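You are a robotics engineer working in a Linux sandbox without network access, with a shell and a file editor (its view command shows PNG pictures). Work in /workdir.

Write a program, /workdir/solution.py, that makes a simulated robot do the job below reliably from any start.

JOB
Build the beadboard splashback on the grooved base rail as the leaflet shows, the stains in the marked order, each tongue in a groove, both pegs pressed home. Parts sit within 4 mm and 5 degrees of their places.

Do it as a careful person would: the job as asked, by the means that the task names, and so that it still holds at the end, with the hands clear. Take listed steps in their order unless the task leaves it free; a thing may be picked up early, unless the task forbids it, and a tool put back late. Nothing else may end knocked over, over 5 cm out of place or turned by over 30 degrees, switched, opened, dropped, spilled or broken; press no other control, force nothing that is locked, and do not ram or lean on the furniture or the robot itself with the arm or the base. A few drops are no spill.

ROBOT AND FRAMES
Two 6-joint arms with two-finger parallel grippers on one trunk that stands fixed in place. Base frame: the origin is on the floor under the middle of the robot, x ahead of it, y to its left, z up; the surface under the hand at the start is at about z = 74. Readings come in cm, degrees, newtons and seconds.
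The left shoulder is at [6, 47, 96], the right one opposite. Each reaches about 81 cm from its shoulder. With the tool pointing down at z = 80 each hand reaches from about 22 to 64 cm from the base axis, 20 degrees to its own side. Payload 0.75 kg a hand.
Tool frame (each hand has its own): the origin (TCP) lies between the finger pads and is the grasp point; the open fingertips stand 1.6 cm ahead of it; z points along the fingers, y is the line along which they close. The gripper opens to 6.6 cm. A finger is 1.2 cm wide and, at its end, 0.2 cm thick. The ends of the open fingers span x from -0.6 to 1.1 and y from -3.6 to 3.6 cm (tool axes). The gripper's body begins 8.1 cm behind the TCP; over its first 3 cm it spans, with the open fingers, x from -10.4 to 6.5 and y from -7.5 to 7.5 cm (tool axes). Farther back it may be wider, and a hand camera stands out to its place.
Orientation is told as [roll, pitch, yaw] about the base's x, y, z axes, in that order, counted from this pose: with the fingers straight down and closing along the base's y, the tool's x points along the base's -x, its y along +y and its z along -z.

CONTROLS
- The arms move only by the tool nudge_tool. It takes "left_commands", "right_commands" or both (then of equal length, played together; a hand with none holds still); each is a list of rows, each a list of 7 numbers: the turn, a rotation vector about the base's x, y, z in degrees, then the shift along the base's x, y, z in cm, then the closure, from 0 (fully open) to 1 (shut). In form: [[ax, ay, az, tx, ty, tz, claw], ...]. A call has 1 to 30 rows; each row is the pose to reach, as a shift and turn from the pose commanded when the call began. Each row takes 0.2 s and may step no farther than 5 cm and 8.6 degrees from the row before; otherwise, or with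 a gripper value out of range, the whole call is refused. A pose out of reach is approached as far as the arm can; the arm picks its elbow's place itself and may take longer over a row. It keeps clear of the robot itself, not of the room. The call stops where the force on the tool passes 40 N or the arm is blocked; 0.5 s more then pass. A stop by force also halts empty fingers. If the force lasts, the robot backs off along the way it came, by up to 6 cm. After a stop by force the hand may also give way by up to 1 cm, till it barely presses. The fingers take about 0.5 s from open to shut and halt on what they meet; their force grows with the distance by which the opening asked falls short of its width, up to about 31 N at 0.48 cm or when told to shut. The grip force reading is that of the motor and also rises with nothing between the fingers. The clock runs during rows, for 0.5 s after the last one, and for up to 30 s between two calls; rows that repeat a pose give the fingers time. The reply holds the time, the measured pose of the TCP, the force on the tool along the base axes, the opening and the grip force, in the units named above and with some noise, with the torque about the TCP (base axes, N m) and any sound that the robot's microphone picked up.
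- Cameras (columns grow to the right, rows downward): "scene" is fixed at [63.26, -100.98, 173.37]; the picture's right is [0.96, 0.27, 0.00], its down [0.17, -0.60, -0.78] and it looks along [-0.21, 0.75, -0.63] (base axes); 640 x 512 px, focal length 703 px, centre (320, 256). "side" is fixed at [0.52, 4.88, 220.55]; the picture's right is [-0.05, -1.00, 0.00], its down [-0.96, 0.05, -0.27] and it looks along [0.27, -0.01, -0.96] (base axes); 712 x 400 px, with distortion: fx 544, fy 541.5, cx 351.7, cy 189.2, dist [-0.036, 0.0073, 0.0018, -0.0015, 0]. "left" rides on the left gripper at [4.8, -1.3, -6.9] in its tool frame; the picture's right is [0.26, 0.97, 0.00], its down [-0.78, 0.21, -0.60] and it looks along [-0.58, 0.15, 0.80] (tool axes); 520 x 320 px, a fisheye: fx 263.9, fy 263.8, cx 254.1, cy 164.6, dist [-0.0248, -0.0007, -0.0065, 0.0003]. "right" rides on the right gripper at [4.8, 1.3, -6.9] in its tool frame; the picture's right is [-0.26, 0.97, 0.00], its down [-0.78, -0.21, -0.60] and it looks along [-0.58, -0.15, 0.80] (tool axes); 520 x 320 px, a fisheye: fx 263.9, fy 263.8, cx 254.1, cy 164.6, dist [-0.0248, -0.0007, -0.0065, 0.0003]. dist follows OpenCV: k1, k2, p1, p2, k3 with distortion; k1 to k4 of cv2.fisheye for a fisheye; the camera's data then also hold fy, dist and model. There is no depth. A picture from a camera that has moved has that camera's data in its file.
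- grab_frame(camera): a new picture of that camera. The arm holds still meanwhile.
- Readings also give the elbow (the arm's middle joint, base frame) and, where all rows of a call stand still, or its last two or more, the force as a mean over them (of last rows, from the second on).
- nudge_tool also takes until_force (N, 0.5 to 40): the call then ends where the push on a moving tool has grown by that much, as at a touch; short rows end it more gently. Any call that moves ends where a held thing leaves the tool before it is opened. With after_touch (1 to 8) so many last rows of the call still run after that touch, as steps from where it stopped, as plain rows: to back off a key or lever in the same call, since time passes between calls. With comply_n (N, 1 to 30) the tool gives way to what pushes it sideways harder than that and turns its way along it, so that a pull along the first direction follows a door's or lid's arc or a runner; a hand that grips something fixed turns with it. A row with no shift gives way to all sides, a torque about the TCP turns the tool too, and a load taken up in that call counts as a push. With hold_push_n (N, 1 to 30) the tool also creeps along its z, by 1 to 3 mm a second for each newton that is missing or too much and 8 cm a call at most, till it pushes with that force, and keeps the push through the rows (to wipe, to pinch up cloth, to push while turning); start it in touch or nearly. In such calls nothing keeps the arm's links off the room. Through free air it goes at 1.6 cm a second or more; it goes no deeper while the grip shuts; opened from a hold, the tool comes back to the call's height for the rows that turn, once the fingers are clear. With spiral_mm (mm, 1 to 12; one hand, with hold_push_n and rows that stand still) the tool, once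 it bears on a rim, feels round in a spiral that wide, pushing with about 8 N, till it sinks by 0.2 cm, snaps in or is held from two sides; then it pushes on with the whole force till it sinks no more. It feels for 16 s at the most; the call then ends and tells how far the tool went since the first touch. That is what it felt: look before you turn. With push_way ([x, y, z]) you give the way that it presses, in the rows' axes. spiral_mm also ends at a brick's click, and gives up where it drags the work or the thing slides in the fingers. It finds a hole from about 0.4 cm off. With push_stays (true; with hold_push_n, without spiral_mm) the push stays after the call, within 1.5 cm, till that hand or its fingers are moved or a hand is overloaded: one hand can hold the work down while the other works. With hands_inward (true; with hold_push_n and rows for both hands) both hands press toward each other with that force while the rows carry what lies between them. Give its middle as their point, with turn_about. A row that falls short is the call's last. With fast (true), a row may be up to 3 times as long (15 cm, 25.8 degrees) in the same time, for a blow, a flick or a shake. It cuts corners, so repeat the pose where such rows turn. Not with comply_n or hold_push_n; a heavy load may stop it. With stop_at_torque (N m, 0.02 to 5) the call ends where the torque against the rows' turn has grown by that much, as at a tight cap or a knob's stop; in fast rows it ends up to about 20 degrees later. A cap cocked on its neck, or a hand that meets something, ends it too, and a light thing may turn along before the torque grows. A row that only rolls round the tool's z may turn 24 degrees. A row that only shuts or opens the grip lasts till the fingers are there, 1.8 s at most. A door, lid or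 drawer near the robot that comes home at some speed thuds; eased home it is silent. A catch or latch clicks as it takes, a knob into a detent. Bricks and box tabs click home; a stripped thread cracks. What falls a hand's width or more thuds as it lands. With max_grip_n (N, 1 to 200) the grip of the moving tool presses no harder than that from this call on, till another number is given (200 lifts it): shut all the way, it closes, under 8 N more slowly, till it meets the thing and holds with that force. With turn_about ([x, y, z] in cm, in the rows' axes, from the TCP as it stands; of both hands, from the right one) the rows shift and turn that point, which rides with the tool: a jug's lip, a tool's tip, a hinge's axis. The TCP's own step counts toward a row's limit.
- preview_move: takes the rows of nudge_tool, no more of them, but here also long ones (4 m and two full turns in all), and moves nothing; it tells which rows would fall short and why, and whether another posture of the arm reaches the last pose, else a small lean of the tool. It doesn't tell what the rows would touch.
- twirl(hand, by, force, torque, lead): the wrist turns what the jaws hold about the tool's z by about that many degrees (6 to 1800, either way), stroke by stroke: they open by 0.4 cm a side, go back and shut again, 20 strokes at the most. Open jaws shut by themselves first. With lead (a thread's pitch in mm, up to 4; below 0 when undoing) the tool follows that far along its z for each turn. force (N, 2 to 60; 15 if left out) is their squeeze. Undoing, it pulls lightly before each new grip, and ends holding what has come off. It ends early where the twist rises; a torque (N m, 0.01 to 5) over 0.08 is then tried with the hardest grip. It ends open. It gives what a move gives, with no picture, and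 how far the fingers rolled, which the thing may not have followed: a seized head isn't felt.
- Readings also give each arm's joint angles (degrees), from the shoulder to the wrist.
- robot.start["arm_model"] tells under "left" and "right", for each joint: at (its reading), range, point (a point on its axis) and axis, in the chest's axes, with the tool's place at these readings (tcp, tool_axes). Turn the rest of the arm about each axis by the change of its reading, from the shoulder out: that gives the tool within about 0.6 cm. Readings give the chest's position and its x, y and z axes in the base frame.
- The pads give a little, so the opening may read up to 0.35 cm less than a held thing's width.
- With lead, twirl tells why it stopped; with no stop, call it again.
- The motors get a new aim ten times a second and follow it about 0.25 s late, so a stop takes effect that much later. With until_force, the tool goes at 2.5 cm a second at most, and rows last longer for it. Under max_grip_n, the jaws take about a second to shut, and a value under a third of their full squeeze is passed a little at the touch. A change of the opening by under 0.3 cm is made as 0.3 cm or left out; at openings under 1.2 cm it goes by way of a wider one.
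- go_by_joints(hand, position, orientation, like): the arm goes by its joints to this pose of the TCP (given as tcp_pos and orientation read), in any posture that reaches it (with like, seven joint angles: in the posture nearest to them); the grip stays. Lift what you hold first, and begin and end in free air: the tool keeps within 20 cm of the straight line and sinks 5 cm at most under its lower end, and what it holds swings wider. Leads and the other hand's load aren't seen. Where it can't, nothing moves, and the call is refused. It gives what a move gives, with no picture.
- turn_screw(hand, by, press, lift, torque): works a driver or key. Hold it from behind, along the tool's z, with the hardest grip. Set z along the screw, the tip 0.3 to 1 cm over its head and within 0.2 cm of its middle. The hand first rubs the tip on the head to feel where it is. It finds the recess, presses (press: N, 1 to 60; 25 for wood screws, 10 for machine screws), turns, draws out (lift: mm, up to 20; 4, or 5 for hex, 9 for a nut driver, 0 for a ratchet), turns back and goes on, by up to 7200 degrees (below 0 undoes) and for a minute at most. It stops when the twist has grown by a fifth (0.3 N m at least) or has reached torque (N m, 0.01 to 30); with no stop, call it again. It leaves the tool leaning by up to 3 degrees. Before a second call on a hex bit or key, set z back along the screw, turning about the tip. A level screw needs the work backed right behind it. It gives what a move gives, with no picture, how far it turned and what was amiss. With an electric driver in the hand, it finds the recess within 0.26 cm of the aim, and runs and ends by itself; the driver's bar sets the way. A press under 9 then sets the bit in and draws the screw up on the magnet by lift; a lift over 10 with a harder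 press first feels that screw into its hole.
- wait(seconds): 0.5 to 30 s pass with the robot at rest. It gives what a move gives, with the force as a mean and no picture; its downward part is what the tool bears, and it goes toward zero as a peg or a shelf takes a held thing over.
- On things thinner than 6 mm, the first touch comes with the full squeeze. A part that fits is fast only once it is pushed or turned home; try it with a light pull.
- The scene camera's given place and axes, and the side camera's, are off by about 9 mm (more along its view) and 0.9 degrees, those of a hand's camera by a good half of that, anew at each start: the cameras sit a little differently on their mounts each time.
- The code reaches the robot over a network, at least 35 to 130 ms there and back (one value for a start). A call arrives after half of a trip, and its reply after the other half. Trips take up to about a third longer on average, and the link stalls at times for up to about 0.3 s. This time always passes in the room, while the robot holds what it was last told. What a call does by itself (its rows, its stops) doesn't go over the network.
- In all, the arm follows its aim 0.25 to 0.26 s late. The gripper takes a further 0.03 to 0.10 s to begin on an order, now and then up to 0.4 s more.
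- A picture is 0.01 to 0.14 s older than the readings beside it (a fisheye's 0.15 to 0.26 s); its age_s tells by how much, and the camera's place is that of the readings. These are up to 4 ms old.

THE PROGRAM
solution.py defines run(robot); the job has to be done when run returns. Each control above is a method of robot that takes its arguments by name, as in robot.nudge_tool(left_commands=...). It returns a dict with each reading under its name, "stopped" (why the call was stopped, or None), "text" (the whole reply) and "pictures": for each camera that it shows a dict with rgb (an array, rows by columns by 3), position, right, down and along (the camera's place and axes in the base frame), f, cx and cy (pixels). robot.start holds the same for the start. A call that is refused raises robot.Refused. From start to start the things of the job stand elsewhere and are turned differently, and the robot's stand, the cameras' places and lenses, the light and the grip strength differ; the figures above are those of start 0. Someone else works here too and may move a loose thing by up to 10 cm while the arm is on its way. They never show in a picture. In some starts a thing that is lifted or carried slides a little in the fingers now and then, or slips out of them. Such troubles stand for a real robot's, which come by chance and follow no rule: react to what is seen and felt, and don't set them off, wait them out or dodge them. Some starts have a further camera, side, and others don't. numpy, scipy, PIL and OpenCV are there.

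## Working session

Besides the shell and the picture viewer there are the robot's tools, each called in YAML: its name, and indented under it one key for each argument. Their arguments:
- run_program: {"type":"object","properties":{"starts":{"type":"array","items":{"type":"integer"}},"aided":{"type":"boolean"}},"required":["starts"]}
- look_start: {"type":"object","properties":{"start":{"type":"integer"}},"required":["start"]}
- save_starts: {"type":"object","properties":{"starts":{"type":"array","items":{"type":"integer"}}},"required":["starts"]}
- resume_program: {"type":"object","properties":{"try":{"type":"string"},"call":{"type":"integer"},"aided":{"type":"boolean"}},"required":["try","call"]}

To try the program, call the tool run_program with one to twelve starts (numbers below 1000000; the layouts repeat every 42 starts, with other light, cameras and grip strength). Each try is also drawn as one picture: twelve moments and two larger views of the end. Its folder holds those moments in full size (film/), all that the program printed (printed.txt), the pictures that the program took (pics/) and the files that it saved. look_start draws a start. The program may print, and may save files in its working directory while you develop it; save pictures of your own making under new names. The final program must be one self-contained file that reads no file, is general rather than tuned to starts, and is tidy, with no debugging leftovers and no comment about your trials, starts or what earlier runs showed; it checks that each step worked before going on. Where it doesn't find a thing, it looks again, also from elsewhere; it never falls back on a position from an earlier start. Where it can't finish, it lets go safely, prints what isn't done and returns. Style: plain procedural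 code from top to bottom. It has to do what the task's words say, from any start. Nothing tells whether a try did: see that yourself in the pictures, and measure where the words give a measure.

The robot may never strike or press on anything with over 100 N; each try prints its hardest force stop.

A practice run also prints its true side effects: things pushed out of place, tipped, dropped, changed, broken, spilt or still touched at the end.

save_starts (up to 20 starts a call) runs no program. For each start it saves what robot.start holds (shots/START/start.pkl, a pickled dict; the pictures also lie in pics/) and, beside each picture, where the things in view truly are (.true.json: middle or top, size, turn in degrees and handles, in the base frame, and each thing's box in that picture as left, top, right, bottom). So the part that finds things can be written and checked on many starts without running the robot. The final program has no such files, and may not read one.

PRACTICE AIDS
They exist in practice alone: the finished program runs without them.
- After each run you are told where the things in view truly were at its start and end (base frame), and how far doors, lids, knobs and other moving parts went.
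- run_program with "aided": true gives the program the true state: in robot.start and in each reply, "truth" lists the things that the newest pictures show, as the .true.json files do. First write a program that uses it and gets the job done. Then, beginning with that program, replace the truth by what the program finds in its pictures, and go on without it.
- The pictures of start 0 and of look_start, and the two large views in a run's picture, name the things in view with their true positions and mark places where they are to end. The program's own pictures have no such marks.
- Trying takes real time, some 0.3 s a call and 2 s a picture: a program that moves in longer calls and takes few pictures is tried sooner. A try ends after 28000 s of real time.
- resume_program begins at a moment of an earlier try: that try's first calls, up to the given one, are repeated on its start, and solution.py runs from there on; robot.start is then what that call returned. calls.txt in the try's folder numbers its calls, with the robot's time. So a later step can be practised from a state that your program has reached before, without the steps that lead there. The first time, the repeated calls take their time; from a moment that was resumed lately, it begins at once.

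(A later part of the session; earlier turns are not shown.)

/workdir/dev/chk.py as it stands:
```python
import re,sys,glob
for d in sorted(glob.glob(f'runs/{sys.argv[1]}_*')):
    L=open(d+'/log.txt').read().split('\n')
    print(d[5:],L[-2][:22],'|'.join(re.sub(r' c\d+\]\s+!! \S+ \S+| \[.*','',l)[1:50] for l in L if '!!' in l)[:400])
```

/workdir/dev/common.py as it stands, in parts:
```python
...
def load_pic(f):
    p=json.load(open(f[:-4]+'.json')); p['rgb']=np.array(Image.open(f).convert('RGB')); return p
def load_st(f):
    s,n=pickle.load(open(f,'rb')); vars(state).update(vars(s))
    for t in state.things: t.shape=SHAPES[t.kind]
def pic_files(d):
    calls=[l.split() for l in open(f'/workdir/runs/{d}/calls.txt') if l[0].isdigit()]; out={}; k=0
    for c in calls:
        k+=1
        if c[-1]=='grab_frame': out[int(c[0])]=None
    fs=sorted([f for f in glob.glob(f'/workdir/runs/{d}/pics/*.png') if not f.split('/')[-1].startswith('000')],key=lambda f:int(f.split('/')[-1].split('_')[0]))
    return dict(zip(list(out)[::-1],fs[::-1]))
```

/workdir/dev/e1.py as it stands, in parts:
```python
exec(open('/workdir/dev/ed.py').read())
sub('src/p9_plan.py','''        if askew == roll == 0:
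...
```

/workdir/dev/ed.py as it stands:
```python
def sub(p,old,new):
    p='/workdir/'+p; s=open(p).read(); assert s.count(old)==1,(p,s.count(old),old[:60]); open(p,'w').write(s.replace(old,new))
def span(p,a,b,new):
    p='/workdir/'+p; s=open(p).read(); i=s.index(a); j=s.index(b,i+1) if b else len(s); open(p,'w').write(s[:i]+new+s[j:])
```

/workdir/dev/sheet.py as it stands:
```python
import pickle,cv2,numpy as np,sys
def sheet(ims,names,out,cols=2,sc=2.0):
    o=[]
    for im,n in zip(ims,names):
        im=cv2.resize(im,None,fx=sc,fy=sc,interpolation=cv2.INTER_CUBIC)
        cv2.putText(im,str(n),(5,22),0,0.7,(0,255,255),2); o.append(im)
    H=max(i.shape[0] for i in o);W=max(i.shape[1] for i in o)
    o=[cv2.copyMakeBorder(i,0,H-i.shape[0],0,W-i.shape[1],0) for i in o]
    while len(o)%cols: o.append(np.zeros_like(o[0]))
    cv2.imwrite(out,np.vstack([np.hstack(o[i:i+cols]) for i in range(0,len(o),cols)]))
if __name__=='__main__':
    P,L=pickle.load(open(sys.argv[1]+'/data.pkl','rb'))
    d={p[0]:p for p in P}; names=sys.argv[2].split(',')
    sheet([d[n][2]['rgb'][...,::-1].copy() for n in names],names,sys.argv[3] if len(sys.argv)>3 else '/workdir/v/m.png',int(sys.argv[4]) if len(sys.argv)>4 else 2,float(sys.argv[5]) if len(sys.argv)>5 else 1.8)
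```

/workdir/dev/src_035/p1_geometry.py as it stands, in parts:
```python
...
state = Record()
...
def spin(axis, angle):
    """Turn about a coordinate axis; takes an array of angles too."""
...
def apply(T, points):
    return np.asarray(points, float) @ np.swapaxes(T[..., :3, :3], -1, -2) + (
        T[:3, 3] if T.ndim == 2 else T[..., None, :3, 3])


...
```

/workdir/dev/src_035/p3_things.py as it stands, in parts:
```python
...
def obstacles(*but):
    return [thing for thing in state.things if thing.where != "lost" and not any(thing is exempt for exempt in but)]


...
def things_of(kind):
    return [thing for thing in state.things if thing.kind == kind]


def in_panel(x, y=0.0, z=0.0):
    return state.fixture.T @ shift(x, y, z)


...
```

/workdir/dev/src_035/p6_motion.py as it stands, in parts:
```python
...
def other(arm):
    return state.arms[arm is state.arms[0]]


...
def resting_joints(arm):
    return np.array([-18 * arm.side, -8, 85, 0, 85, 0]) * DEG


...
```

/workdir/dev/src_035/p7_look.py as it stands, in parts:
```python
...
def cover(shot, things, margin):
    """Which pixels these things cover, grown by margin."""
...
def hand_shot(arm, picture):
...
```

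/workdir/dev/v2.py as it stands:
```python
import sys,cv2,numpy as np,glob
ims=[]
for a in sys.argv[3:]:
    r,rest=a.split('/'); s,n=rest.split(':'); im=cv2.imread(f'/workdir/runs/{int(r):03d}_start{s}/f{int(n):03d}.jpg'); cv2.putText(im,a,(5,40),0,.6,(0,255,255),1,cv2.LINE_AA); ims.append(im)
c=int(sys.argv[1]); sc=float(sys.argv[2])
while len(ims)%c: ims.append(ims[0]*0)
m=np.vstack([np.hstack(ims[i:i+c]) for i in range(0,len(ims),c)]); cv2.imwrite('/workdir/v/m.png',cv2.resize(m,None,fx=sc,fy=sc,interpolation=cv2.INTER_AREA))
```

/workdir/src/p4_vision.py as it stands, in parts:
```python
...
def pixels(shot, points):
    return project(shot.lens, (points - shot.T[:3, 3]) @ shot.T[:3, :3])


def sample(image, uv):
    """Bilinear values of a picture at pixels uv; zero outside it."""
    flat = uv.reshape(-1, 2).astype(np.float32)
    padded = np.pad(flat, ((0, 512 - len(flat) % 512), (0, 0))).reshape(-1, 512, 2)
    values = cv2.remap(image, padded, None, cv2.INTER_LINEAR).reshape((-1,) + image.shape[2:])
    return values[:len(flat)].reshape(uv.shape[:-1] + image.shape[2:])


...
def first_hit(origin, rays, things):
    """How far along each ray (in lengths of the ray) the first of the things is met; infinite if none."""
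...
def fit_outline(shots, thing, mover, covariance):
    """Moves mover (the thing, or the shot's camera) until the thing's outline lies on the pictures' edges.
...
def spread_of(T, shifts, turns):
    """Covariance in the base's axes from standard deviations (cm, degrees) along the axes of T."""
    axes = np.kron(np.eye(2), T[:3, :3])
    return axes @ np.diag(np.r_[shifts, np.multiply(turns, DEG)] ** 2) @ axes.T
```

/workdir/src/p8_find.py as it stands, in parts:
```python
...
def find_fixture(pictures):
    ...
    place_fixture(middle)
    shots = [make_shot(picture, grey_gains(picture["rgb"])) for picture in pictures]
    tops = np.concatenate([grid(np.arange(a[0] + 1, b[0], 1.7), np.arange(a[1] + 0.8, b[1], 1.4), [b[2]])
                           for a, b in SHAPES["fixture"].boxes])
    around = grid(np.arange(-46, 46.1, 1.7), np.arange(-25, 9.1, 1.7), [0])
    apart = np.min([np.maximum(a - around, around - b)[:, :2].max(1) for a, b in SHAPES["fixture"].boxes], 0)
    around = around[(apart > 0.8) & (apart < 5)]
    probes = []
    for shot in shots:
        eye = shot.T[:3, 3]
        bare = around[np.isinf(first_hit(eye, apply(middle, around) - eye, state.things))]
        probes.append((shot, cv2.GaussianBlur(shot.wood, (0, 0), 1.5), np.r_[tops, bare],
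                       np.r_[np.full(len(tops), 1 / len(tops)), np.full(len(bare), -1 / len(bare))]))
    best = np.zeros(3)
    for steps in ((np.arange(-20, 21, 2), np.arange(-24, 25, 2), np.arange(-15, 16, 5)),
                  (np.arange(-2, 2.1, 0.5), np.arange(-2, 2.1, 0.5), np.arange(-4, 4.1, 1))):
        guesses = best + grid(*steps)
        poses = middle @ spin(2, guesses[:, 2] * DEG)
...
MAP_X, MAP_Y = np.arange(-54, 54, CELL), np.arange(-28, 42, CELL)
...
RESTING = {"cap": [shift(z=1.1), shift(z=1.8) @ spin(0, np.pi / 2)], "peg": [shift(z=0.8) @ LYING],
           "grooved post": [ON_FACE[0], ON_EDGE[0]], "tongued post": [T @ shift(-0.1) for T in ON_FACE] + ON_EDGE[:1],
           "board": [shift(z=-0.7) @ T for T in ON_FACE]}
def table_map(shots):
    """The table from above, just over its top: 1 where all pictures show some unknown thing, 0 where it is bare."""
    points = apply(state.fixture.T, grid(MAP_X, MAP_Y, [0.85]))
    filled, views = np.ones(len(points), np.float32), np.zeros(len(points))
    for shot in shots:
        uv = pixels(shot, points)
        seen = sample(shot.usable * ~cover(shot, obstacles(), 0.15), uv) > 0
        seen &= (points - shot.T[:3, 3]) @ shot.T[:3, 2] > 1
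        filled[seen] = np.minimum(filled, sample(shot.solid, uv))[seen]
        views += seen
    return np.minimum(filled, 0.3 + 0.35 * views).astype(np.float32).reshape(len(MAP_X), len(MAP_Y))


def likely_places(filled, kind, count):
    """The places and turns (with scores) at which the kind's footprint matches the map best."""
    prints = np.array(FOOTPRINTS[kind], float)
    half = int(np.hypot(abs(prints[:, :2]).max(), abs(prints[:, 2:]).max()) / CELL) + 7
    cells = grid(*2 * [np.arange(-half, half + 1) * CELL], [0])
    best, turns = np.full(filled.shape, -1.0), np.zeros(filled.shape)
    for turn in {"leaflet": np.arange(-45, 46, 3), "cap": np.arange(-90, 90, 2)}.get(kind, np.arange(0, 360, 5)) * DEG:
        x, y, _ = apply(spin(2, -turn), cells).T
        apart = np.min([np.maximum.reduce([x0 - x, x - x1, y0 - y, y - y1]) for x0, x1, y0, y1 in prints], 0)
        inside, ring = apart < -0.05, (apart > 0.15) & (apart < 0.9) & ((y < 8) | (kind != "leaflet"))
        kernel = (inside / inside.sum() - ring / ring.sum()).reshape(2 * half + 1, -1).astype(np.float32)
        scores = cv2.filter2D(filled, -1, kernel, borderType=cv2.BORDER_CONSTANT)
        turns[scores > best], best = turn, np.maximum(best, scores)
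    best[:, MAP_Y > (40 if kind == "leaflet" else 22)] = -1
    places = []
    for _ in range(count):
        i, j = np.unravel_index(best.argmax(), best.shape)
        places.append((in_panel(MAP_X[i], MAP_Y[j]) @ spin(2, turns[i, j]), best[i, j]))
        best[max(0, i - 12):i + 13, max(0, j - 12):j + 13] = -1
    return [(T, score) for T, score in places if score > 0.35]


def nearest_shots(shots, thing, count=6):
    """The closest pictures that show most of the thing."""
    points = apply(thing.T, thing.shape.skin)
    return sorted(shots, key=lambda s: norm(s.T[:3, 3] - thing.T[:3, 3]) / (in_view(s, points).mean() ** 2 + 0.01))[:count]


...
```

resume_program:
  try: "035_start208"
  call: 514

```text
start 208: the program ran to its end; ended at 1771 s after 175 calls; force stops 0; side effects: none; picture: runs/036_start208/film.png
truly, at the start (base frame, cm): bare pine board middle [51.6, 38.1, 82.5], turned -90.0 degrees; honey pine board middle [34.8, -30.5, 82.5], turned -90.0 degrees; bare pine board middle [57.2, -30.5, 82.5], turned -90.0 degrees; honey pine board middle [34.8, 40.5, 82.5], turned -90.0 degrees; walnut pine board middle [46.0, 40.5, 82.5], turned -90.0 degrees; walnut pine board middle [51.6, -32.9, 82.5], turned -90.0 degrees; honey pine board middle [40.4, -32.9, 82.5], turned -90.0 degrees; bare pine board middle [40.4, 38.1, 82.5], turned -90.0 degrees; honey pine board middle [57.2, 40.5, 82.5], turned -90.0 degrees; bare pine board middle [46.0, -30.5, 82.5], turned -90.0 degrees; tongued post middle [30.3, 23.8, 75.3], turned 177.0 degrees; grooved post middle [31.1, -14.5, 75.3], turned 7.0 degrees; cap rail middle [40.2, 4.4, 75.1], turned -87.0 degrees; locking peg middle [47.4, 28.0, 74.8], turned -169.0 degrees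; locking peg middle [47.7, 0.5, 74.8], turned -41.0 degrees
truly, at the end (base frame, cm): bare pine board middle [54.5, 14.9, 84.6], turned -90.0 degrees; honey pine board middle [54.5, 10.5, 84.6], turned -90.0 degrees; bare pine board middle [54.5, -15.9, 84.6], turned -90.0 degrees; honey pine board middle [54.5, 19.3, 84.6], turned -90.0 degrees; walnut pine board middle [54.5, 6.1, 84.6], turned -90.0 degrees; walnut pine board middle [54.5, 1.7, 84.6], turned -90.0 degrees; honey pine board middle [54.5, -2.7, 84.6], turned -90.0 degrees; bare pine board middle [54.5, 23.7, 84.6], turned -90.0 degrees; honey pine board middle [54.5, -11.5, 84.6], turned -90.0 degrees; bare pine board middle [54.5, -7.1, 84.6], turned -90.0 degrees; tongued post middle [54.5, 27.7, 83.8], turned -90.0 degrees; grooved post middle [54.5, -19.9, 83.8], turned -90.0 degrees; cap rail middle [54.5, 4.0, 92.7], turned -90.0 degrees; locking peg middle [54.5, 28.0, 93.1], turned -144.0 degrees; locking peg middle [54.5, -19.9, 93.1], turned -78.0 degrees
[]
```

```bash
cd /workdir; grep -E "groove|find|> " runs/036_start208/log.txt | cut -c1-120 | head -20; python3 dev/chk.py 035 | cut -c1-260; grep -B12 -A6 "STOP" runs/035_start236/log.txt | cut -c1-220 | head -60
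```

```text
[1376s c514] > recover
[1376s c514] > search cap@[ 0.  -3.5 22.2]
[1393s c520] find cap@[ -5.4 -10.2   1. ] True [0. 0. 1.] [1]
[1409s c525] > settle_groove cap@[ -3.8 -10.2   1. ]
[1415s c527] groove 0.7442937 88
[1425s c529] > put_cap cap@[ -3.7 -10.2   1. ]
[1425s c529] > take_cap cap@[ -3.7 -10.2   1. ]
[1425s c529] > park_cap cap@[ -3.7 -10.2   1. ]
[1425s c529] > pick_up left cap@[ -3.7 -10.2   1. ] .
[1457s c536] > hand_over left . .
[1501s c551] > lay_down cap@[  8.8 -15.1  35.7] . .
[1539s c562] > pick_up left+right cap@[  3.5 -15.2   1.1] .
[1587s c588] > set_peg peg@[ -7.9 -22.1   0.8]
[1587s c588] > take_peg peg@[ -7.9 -22.1   0.8] left
[1595s c589] > pick_up left peg@[ -7.9 -22.1   0.8] .
[1612s c599] > start_peg peg@[ -8.  -22.2   5.3] left
[1643s c621] > press_down peg@[-24.   -0.1  20.5] . 22
[1671s c633] > set_peg peg@[ 12.3 -19.2   0.8]
[1671s c633] > take_peg peg@[ 12.3 -19.2   0.8] right
[1679s c635] > pick_up right peg@[ 12.3 -19.2   0.8] .
035_start201 [1781s c776] end cpu 1 274s the arm did not get where it was sent|1580s the peg misses its hole
035_start203 [1384s c587] end cpu 9 
035_start205 [1640s c715] end cpu 1 1510s the fingers missed the peg
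035_start206 [2528s c984] end cpu 2 678s the peg is no longer where it was|760s the peg is nowhere to be seen
035_start207 [1471s c512] end cpu 2 1134s the peg is no longer where it was|1177s the peg is no longer where it was|1213s the peg is no longer where it was|1250s the peg is no longer where it was|1286s the peg is no longer where it was|1321s the peg is no long
035_start208 [3002s c1342] end cpu  1166s the grooved post slipped out of the fingers|1349s the cap slipped out of the fingers|1510s the cap is not to be seen in its place|1881s the cap does not sit down on the posts|2034s the cap does not sit down on the post
035_start210 [1622s c658] end cpu 1 154s the peg is no longer where it was|254s the tongued post slipped out of the fingers|1555s the peg has turned in the fingers
035_start218 [2134s c832] end cpu 1 
035_start223 [1650s c643] end cpu 1 1254s the grooved post slipped out of the fingers
035_start235 [2153s c889] end cpu 1 697s the tongued post does not stand upright in i|765s the arm did not get where it was sent
035_start236 [1804s c748] end cpu 1 
035_start240 [1662s c682] end cpu 1 
[1244s c492]   shut [-0.08  0.09  0.06  0.07  0.13  0.03] [1.1]
[1246s c493] > hand_over left . .
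[1263s c498] fit board hand [140, 141] 0.98 L182 [ 0.01 -0.05 -0.   -0.11  0.1   0.06]
[1272s c501] fit board hand [142] 0.99 L91 [-0.04 -0.04 -0.04 -0.07 -0.01 -0.39]
[1277s c504]   shut [-0.03  0.04 -0.03 -0.17 -0.1  -0.  ] [4.76]
[1297s c513] fit board hand [143, 144] 0.94 L157 [-0.12  0.1   0.05  0.58 -0.54  0.51]
[1304s c517]   follow True [-0.02  0.06  0.17  0.01 -0.48 -0.24] [-4.3 -6.7  5.3]
[1304s c518] fit board hand [145] 0.75 L44 [-0.   -0.01 -0.04 -0.38  0.02 -0.1 ]
[1304s c518] fit board hand [146] 0.79 L58 [ 0.    0.02 -0.05 -0.18  0.09 -0.19]
[1304s c518] fit board hand [147] 0.79 L58 [ 0.    0.02 -0.04 -0.19  0.1  -0.2 ]
[1308s c520] > push_board board/honey@[18.4 -0.  10.6] . 2.4 0.5
[1314s c523]   come_up right 0.12 [-4.3 -5.8  3.5]
[1319s c524] STOP stopped in row 20 (right hand): the force on the tool passed its limit at 4 [[54.0, 43.0, 0.0, 98.0, -108.0, 38.0, 142.0]]
[1319s c524]   rub -0.5027992617082822 8.777917631931432
[1325s c528] fit board panel [148] 1.00 L91 [-0.11 -0.07  0.    0.41 -0.14 -0.  ]
[1325s c528]   wood board honey 1.00 1.00 9869
[1325s c528] inspect board [0.4  0.   0.44]
[1325s c528] > push_board board/honey@[15.9 -0.1 10.6] . 2.8 0.8
[1340s c532]   come_up right 0.05 [-6.  -5.   3.4]
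```

```bash
cd /workdir && grep -B14 -A12 "nowhere" runs/035_start206/log.txt | cut -c1-200; echo ------; grep -B14 -A16 "stand upright" runs/035_start235/log.txt | cut -c1-200; echo -----; grep -B6 -A5 "did not get" runs/035_start201/log.txt | cut -c1-200;
```

```text
[622s c232] > rack_again board/honey@[-32.4 -14.5  34. ]
[636s c237] fit board hand [47, 48] 0.92 L170 [-1.11 -0.04  0.04 -0.04 12.19 -0.67]
[650s c244]   follow True [-0.03  0.07 -0.03  0.24  0.05  0.13] [ 1.9 -0.1  3.8]
[650s c245] fit board hand [49] 0.90 L53 [ 0.08  0.01  0.1  -0.03  0.1   0.07]
[654s c247] > park_peg peg@[ 27.2 -27.9   0.8]
[654s c247] > lay_down peg@[ 27.2 -27.9   0.8] . . .
[669s c248]   peggrasp 0 0 -30
[669s c248] > pick_up right peg@[ 27.2 -27.9   0.8] .
[678s c252] GONE peg@[ 27.2 -27.9   0.8] 50
[678s c252]   !! pick_up Setback the peg is no longer where it was ['pick_up:1610', 'close_on:1565', 'confirm:1537']
[678s c252] > recover
[678s c252] > search peg@[ 27.2 -27.9   0.8]
[697s c259] find peg@[ 27.2 -27.9   0.8] False [ 0.  1. -0.] [51]
[760s c287] find peg@[ 27.2 -27.9   0.8] False [ 0.  1. -0.] [52]
[760s c287]   !! search Setback the peg is nowhere to be seen ['search:2347']
[760s c287] > recover
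[760s c287] > search peg@[ 27.2 -27.9   0.8]
[778s c293] find peg@[ 27.2 -27.9   0.8] False [ 0.  1. -0.] [53]
[839s c320] find peg@[-14.7  17.7   0.8] True [ 0.  1. -0.] [54]
[845s c321] > sweep_peg board/honey@[-36.5 -19.7   8.5] peg@[-14.7  17.7   0.8]
[845s c321] > pick_up left board/honey@[-36.5 -19.7   8.5] .
[858s c324] fit board rack [55] 0.92 L43 [-0.01 -0.02 -0.   -0.02 -0.13  0.47]
[863s c327]   shut [ 0.03 -0.01 -0.04  0.09  0.21  0.04] [1.1]
[865s c328] > hand_over left . .
[876s c332] fit board hand [56, 57] 0.80 L177 [-0.18 -0.09 -0.03 -0.04  0.15 -0.2 ]
[886s c336] fit board hand [58] 0.92 L92 [ 0.14  0.09 -0.06  0.33  0.39 -0.36]
[891s c339]   shut [ 0.18  0.06  0.04  0.07 -0.13 -0.05] [1.1]
------
[650s c262] fit tongued post hand [88, 89] 0.41 L174 [-0.    0.01 -0.42 -0.2   0.03  0.81]
[660s c266] fit tongued post hand [90] 0.97 L33 [ 0.12  0.08  0.17 -0.04  1.73 -0.5 ]
[665s c269]   shut [ 0.04  0.06 -0.11  0.16 -0.25  0.19] [2.54]
[685s c277] fit tongued post hand [91, 92] 0.71 L176 [ 0.19  0.13  0.16  1.48  0.45 -0.98]
[685s c277] fit tongued post hand [93, 94] 0.62 L176 [ 0.22  0.05  0.34  0.55 -0.14  0.07]
[685s c277] fit tongued post hand [95, 96] 0.61 L176 [ 0.22  0.05  0.34  0.53 -0.15  0.05]
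[693s c281]   follow True [ 0.08  0.09  0.28 -0.25 -0.09  0.15] [ 4.6 -2.5  6.6]
[693s c282] fit tongued post hand [97] 0.75 L103 [ 0.05  0.   -0.07 -0.02 -1.    0.29]
[693s c282] fit tongued post hand [98] 0.76 L103 [ 0.05  0.   -0.07 -0.05 -1.06  0.29]
[693s c282] fit tongued post hand [99] 0.75 L103 [ 0.05 -0.   -0.07 -0.08 -1.08  0.33]
[697s c285] fit tongued post panel [100] 0.70 L121 [-0.06  0.09  0.03 -0.5  -0.56 -0.03]
[697s c285] fit tongued post panel [101] 0.90 L120 [-0.31  0.34 -0.03 -2.13 -0.51  0.55]
[697s c285]   wood tongued post None 0.90 1.00 6239
[697s c285] inspect tongued post [ 0.46 -0.03  2.26]
[697s c285]   !! stand_post Setback the tongued post does not stand upright in its mortise ['stand_post:1816']
[697s c285] > recover
[709s c287] > stand_post tongued post@[-24.2   0.3   9.7] -1
[709s c287] > pick_up left tongued post@[-24.2   0.3   9.7] .
[713s c289] fit tongued post panel [102] 0.91 L72 [ 0.35 -0.34 -0.01  2.07  0.3   0.02]
[718s c292]   shut [-0.09 -0.02 -0.16  0.19 -0.29 -0.37] [2.54]
[726s c297] fit tongued post hand [103, 104] 0.84 L212 [ 0.05  0.02  0.08  0.4  -0.25  0.54]
[734s c301]   follow True [-0.01 -0.11  0.27 -0.19 -0.07 -0.18] [-1.  -0.1  4.8]
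[734s c302] fit tongued post hand [105] 0.80 L97 [ 0.05 -0.09 -0.03 -0.59 -0.09  0.97]
[734s c302] fit tongued post hand [106] 0.81 L97 [ 0.05 -0.09 -0.03 -0.59 -0.08  0.97]
[737s c305] fit tongued post panel [107] 0.82 L118 [ 0.09 -0.05  0.04  0.28  0.03  0.04]
[737s c305]   wood tongued post None 0.82 0.99 6218
[737s c305] inspect tongued post [0.1  0.04 0.28]
[737s c305] saved s07
[737s c305] > set_board board/bare@[-34.1 -14.1   8.5] 0
[743s c306] > pick_up left board/bare@[-34.1 -14.1   8.5] .
[754s c310] fit board rack [108] 0.80 L32 [ 0.04 -0.03  0.    0.09  0.07 -0.03]
-----
[259s c103] fit board hand [84, 85] 0.62 L156 [-0.1  -0.06 -0.2   0.44 -1.25  1.72]
[271s c110]   follow True [ 0.17 -0.2   0.12  0.05 -0.39 -0.04] [ 1.8 -0.4  3. ]
[271s c111] fit board hand [86] 0.67 L87 [ 0.22 -0.02 -0.14 -0.11 -1.25  0.09]
[271s c111] fit board hand [87] 0.67 L86 [ 0.26  0.01 -0.17  0.12 -1.55  0.  ]
[271s c111] fit board hand [88] 0.67 L86 [ 0.26  0.02 -0.17  0.15 -1.58  0.01]
[274s c113] TEXT ['right hand out of reach, approached as far as the arm can: row 4 (row 4: the arm would meet the other arm; short by 0.7 cm and 0.0 degrees)', "right joints allow a turn about the to
[274s c113]   !! rack_again Setback the arm did not get where it was sent ['rack_again:2271', 'lower_in:1732', 'let_go:1593', 'back_off:1588', 'straight:883', 'glide:2646', 'glide:844', 'send:824']
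[274s c113] > recover
[274s c113]   tight left 123 [-0.53 -0.2   0.13  0.46  0.8   1.14  1.49  1.84  2.19  2.55  2.91  3.  ] [3. 3. 3. 3.]
[288s c116] > rack_again board/honey@[ 34.9 -19.4   8.5]
[288s c116] > park_peg peg@[19.9  8.4  0.8]
[288s c116] > lay_down peg@[19.9  8.4  0.8] . . .
```

```bash
cd /workdir && grep -E "things|find |> (sweep|park|rack|search|set_peg)|GONE" runs/035_start206/log.txt | cut -c1-330 | sed 's/board[^ ]*@\[[^]]*\]:rack //g' | head -40; python3 dev/v2.py 3 0.6 35/206:44 35/206:45 35/206:46 35/206:50 35/206:53 35/206:54
```

```text
[56s c26] find cap@[  1.3 -10.8   1.1] True [ 0. -0.  1.] [1]
[56s c26] find grooved post@[ 19.3 -21.5   1.3] True [-0.  1.  0.] [2]
[56s c26] find grooved post@[-21.6 -22.8   1.3] True [0. 1. 0.] [3]
[56s c26] find peg@[-9.8  3.6  0.8] True [ 0.  1. -0.] [4]
[56s c26] find peg@[-3.9  3.4  0.8] True [0. 1. 0.] [5]
[81s c34] things fixture@[ 0.  0. -0.]:fixed board/bare@[34.5 -8.5  8.5]
[81s c34] > park_cap cap@[  1.3 -10.8   1.1]
[127s c49] > sweep_peg board/honey@[-36.5 -19.7   8.5] peg@[-3.9  3.4  0.8]
[186s c67] > search peg@[1.4 4.2 8.3]
[202s c74] find peg@[-1.9  7.2  0.8] True [ 0.  1. -0.] [19]
[318s c114] > search peg@[-8.4  9.6  8.3]
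[333s c121] find peg@[-10.4  10.1   0.8] True [-0.  1. -0.] [28]
[333s c121] > rack_again board/honey@[-4.1 13.9 18.4]
[391s c150] > park_peg peg@[-10.4  10.1   0.8]
[460s c172] GONE peg@[-10.  -20.2   0.8] 38
[460s c172] > search peg@[-11.7 -21.4   0.8]
[492s c182] find peg@[-11.6 -21.5   0.8] True [ 0.  1. -0.] [41]
[492s c182] > sweep_peg board/honey@[-36.5 -19.7   8.5] peg@[-9.8  3.6  0.8]
[548s c200] > search peg@[-16.1   4.2   8.3]
[566s c207] find peg@[-16.1   4.2   8.3] False [-0. -0.  1.] [45]
[622s c232] find peg@[ 27.2 -27.9   0.8] True [ 0.  1. -0.] [46]
[622s c232] > rack_again board/honey@[-32.4 -14.5  34. ]
[654s c247] > park_peg peg@[ 27.2 -27.9   0.8]
[678s c252] GONE peg@[ 27.2 -27.9   0.8] 50
[678s c252] > search peg@[ 27.2 -27.9   0.8]
[697s c259] find peg@[ 27.2 -27.9   0.8] False [ 0.  1. -0.] [51]
[760s c287] find peg@[ 27.2 -27.9   0.8] False [ 0.  1. -0.] [52]
[760s c287] > search peg@[ 27.2 -27.9   0.8]
[778s c293] find peg@[ 27.2 -27.9   0.8] False [ 0.  1. -0.] [53]
[839s c320] find peg@[-14.7  17.7   0.8] True [ 0.  1. -0.] [54]
[845s c321] > sweep_peg board/honey@[-36.5 -19.7   8.5] peg@[-14.7  17.7   0.8]
[962s c368] > search peg@[-20.8  17.6   8.3]
[977s c374] find peg@[-23.8  16.4   0.8] True [ 0.  1. -0.] [64]
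[977s c374] > rack_again board/honey@[-18.   17.2  23.6]
[1090s c421] > park_peg peg@[-23.8  16.4   0.8]
[2350s c889] > set_peg peg@[-25.9 -17.7   0.8]
[2429s c934] > set_peg peg@[-11.6 -21.5   0.8]
```

View /workdir/v/m.png

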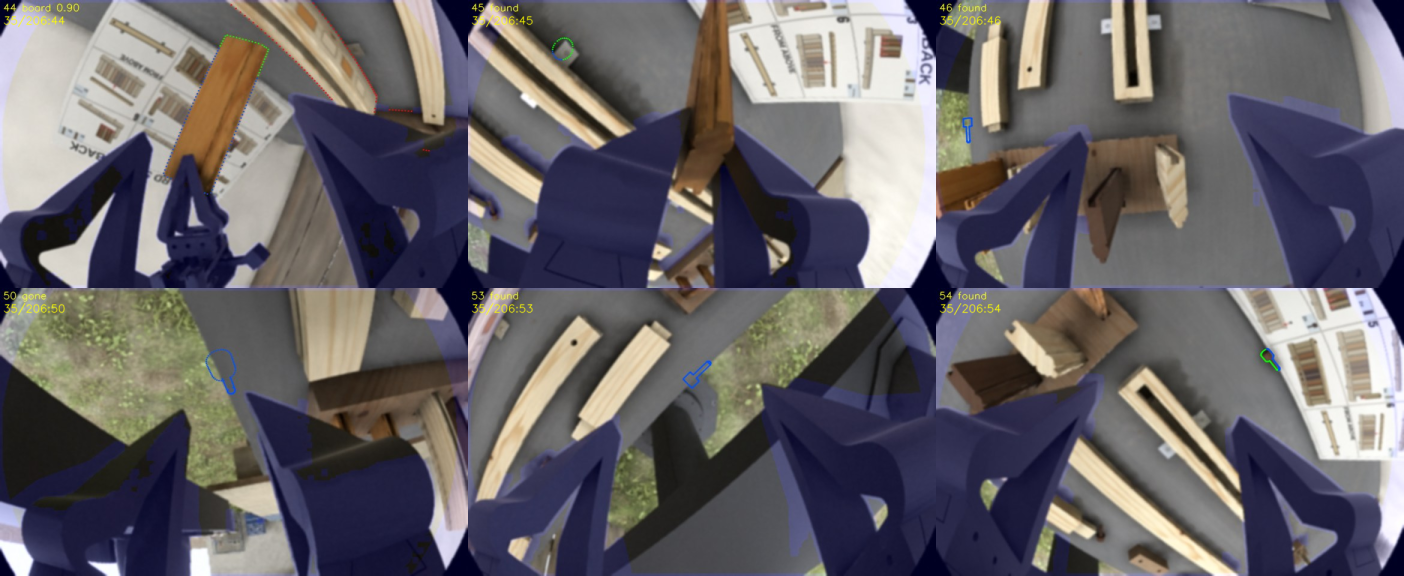

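```bash
cd /workdir && grep -n "saved" runs/035_start206/log.txt | sed -n 3,9p; cat > dev/peg206.py <<'EOF'
exec(open('/workdir/dev/common.py').read())
import os,re
name='035_start206'; d='/workdir/runs/'+name; p=pic_files(name)
txt=open(d+'/log.txt').read()
ss=[s for c,s in re.findall(r' c(\d+)\] saved (s\d+)',txt) if int(c)<=200][-1]
for a,b in ((252,287),(287,320)):
    load_st(f'{d}/{ss}.pkl')
    peg=min(things_of('peg'),key=lambda t:norm(t.T[:3,3]-in_panel(-9.8,3.6)[:3,3])); peg.where='lost'
    for x in state.arms: x.joints=resting_joints(x); x.width=6.6
    shots=[]
    for k in sorted(k for k in p if a<k<=b):
        arm=state.arms['right' in os.path.basename(p[k])]; other(arm).joints=resting_joints(other(arm))
        shots.append(hand_shot(arm,load_pic(p[k])))
    f=table_map(shots); print(len(shots),apply(inv(state.fixture.T),things_of('leaflet')[0].T[:3,3]))
    for T,s in likely_places(f,'peg',8):
        sh=[]
        for t in (0,np.pi):
            peg.T=T@spin(2,t)@RESTING['peg'][0]; sh.append(fit_outline(nearest_shots(shots,peg),peg,peg,spread_of(T,(.25,.25,.03),(.2,.2,4))).share)
        print(apply(inv(state.fixture.T),T[:3,3]),round(s,2),np.array(sh))
    cv2.imwrite(f'/workdir/v/map{a}.png',(f.T[::-1]*255).astype(np.uint8))
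cv2.imwrite('/workdir/v/m.png',cv2.resize(np.hstack([cv2.imread(f'/workdir/v/map{a}.png') for a in (252,287)]),None,fx=1.4,fy=1.4))
EOF
python3 dev/peg206.py
```

```text
20:[81s c34] saved s03
27:[127s c49] saved s04
66:[492s c182] saved s05
128:[1146s c440] saved s06
147:[1288s c494] saved s07
161:[1377s c525] saved s08
175:[1462s c556] saved s09
15 [-11.2  18.2   0. ]
15 [-11.2  18.2   0. ]
```

View /workdir/v/m.png

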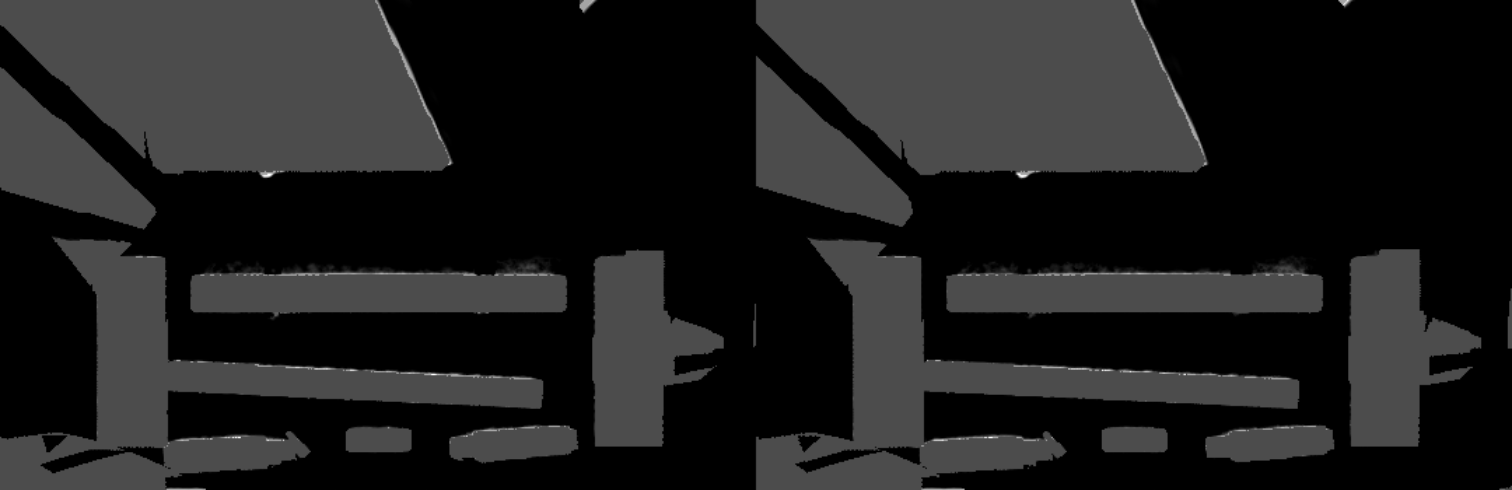

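```bash
cd /workdir && cat > /tmp/e5.py <<'EOF'
exec(open('/workdir/dev/ed.py').read())
span('src/p8_find.py','''    for shot in shots:
        uv = pixels(shot, points)''','''        views += seen''','''    paper = things_of("leaflet")
    for shot in shots:
        uv, eye = pixels(shot, points), shot.T[:3, 3]
        seen = sample(shot.usable * ~cover(shot, obstacles(*paper), 0.15), uv) > 0
        seen &= ((points - eye) @ shot.T[:3, 2] > 1) & (first_hit(eye, points - eye, paper) > 1)
        filled[seen] = np.minimum(filled, sample(np.where(cover(shot, paper, 0.8), shot.wood, shot.solid), uv))[seen]
''')
sub('src/p8_find.py','''    best[:, MAP_Y > (40 if kind == "leaflet" else 22)] = -1''','''    best[:, (MAP_Y < -26.6) | (MAP_Y > (40 if kind == "leaflet" else 22))] = -1''')
EOF
python3 /tmp/e5.py; python3 dev/peg206.py; grep -h "find " runs/0[23]*/log.txt | grep True | sed 's/.*@\[//; s/\].*//' | awk '{print $2}' | sort -n | head -8 | tr '\n' ' '
```

```text
15 [-11.2  18.2   0. ]
[-14.8  17.4  -0. ] 0.59 [0.88 0.38]
[-17.4  17.2  -0. ] 0.4 [0.59 0.26]
15 [-11.2  18.2   0. ]
[-14.8  17.4  -0. ] 0.6 [0.9  0.35]
[-17.4  17.2  -0. ] 0.4 [0.59 0.24]
-38. -33.6 -27.9 -27.9 -26.6 -26.4 -26.3 -26.2 
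```

View /workdir/v/m.png

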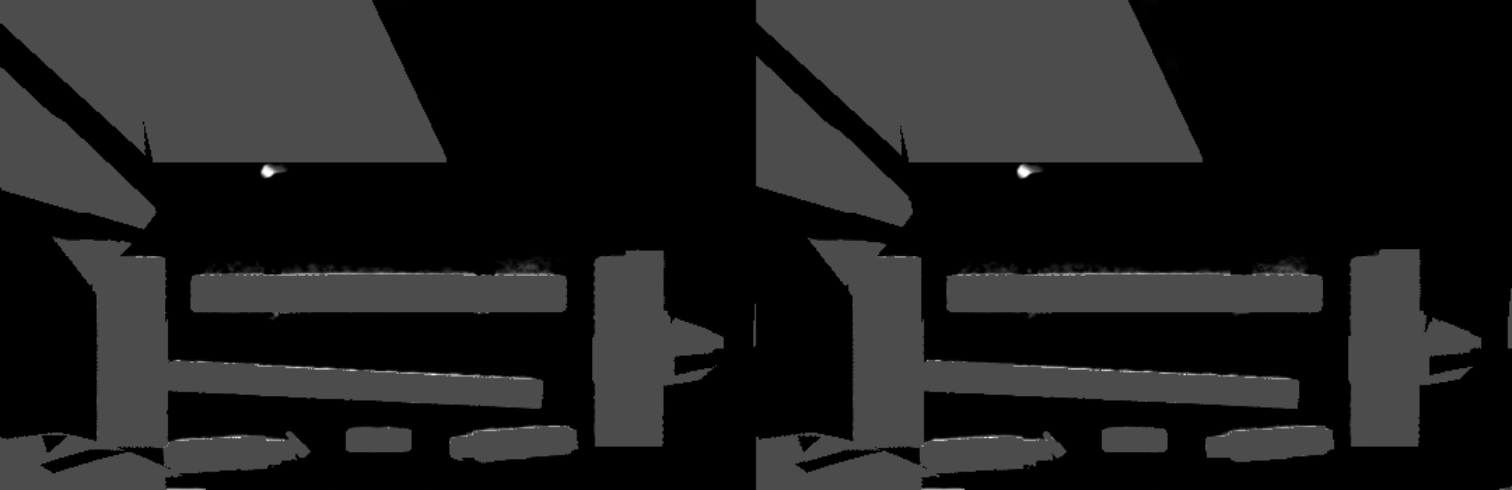

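```bash
cd /workdir && grep "find " runs/0[23]*/log.txt | grep True | grep -E "@\[ *-?[0-9.]+ +-(2[6-9]|3[0-9])\." | cut -c1-140; grep -E "things|find |> (sweep|park|rack|search|set_peg)|GONE" runs/035_start207/log.txt | cut -c1-130 | head -32
```

```text
runs/028_start109/log.txt:[1150s c456] find peg@[ 17.  -27.9   0.8] True [118]
runs/028_start93/log.txt:[52s c26] find peg@[ 15.5 -26.1   0.8] True [5]
runs/030_start17/log.txt:[853s c363] find board/honey@[  7.3 -26.3   1.1] True [-0.01  1.   -0.03] [100]
runs/030_start17/log.txt:[887s c374] find board/honey@[  6.9 -26.2   0.6] True [ 0.01 -1.   -0.  ] [106]
runs/030_start33/log.txt:[412s c172] find board/bare@[ 26.1 -38.   -0.1] True [-0.34  0.93  0.12] [38]
runs/030_start5/log.txt:[1143s c483] find board/walnut@[ 32.6 -33.6   0.3] True [-1.    0.06  0.01] [139]
runs/031_start144/log.txt:[56s c26] find peg@[ 11.5 -26.6   0.8] True [ 0.  1. -0.] [4]
runs/035_start206/log.txt:[622s c232] find peg@[ 27.2 -27.9   0.8] True [ 0.  1. -0.] [46]
runs/035_start207/log.txt:[53s c26] find peg@[ -1.8 -26.4   0.8] True [-0.  1. -0.] [4]
[53s c26] find cap@[ 2.5 -9.9  1.1] True [0. 0. 1.] [1]
[53s c26] find grooved post@[ 16.4 -19.8   1.3] True [-0.  1.  0.] [2]
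[53s c26] find grooved post@[-18.7 -22.2   1.3] True [0. 1. 0.] [3]
[53s c26] find peg@[ -1.8 -26.4   0.8] True [-0.  1. -0.] [4]
[53s c26] find peg@[ 21.  -25.9   0.8] True [-0.  1. -0.] [5]
[75s c32] things fixture@[ 0. -0.  0.]:fixed board/honey@[-36.5 -19.7   8.5]:rack board/bare@[-34.1 -14.1   8.5]:rack board/walnut
[75s c32] > park_cap cap@[ 2.5 -9.9  1.1]
[1134s c437] GONE peg@[ 21.  -25.9   0.8] 137
[1134s c437] > search grooved post@[ 16.5 -19.8   1.3]
[1156s c445] find grooved post@[ 16.4 -19.8   1.3] True [-0.  1. -0.] [139]
[1177s c447] > search grooved post@[ 16.4 -19.8   1.3]
[1193s c453] find grooved post@[ 16.4 -19.8   1.3] True [-0.  1.  0.] [141]
[1213s c455] > search grooved post@[ 16.4 -19.8   1.3]
[1229s c461] find grooved post@[ 16.4 -19.8   1.3] True [-0.  1. -0.] [143]
[1250s c463] > search grooved post@[ 16.4 -19.8   1.3]
[1267s c469] find grooved post@[ 16.4 -19.8   1.3] True [-0.  1.  0.] [145]
[1286s c471] > search grooved post@[ 16.4 -19.8   1.3]
[1302s c477] find grooved post@[ 16.4 -19.8   1.3] True [-0.  1.  0.] [147]
[1321s c479] > search grooved post@[ 16.4 -19.8   1.3]
[1338s c485] find grooved post@[ 16.4 -19.8   1.3] True [-0.  1.  0.] [149]
[1358s c487] > search grooved post@[ 16.4 -19.8   1.3]
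[1374s c493] find grooved post@[ 16.4 -19.8   1.3] True [-0.  1.  0.] [151]
[1393s c495] > search grooved post@[ 16.4 -19.8   1.3]
[1410s c501] find grooved post@[ 16.4 -19.8   1.3] True [-0.  1.  0.] [153]
[1431s c503] > search grooved post@[ 16.4 -19.8   1.3]
[1448s c509] find grooved post@[ 16.4 -19.8   1.3] True [-0.  1.  0.] [155]
```

```bash
cd /workdir && sed -i 's/MAP_Y < -26.6/MAP_Y < -27.3/' src/p8_find.py && bash dev/mockall.sh 0 13 26 30 | cut -c1-250; dev/mk.sh dev/full.py
```

```text
0 (0, 0) OK parkG l parkG r|P r l|l|l|l|r|l g3|r|r|r|l r g3|r|P l r|C lr|G l|G r 438 91 107s 258
13 (5, 5) OK parkC l parkG r parkG r|P r l|l|l|l|r g15|l g3|r g3|r|r|l r g3|r|P l r|C lr|G l|G r 456 94 120s 236
26 (0, 10) OK parkC parkP r l parkG l parkG l|P l r l|l|l|l|r g10|l|r g3|r|r|l r g3|r|P l r|C lr|G l|G r 476 100 118s 240
30 (5, -5) OK parkC parkP r r parkG l parkG l|P r l|l|l|l g3|r|l r|r|r|r|l r g3|r|P r l r|C lr|G l|G r 500 103 125s 238
```

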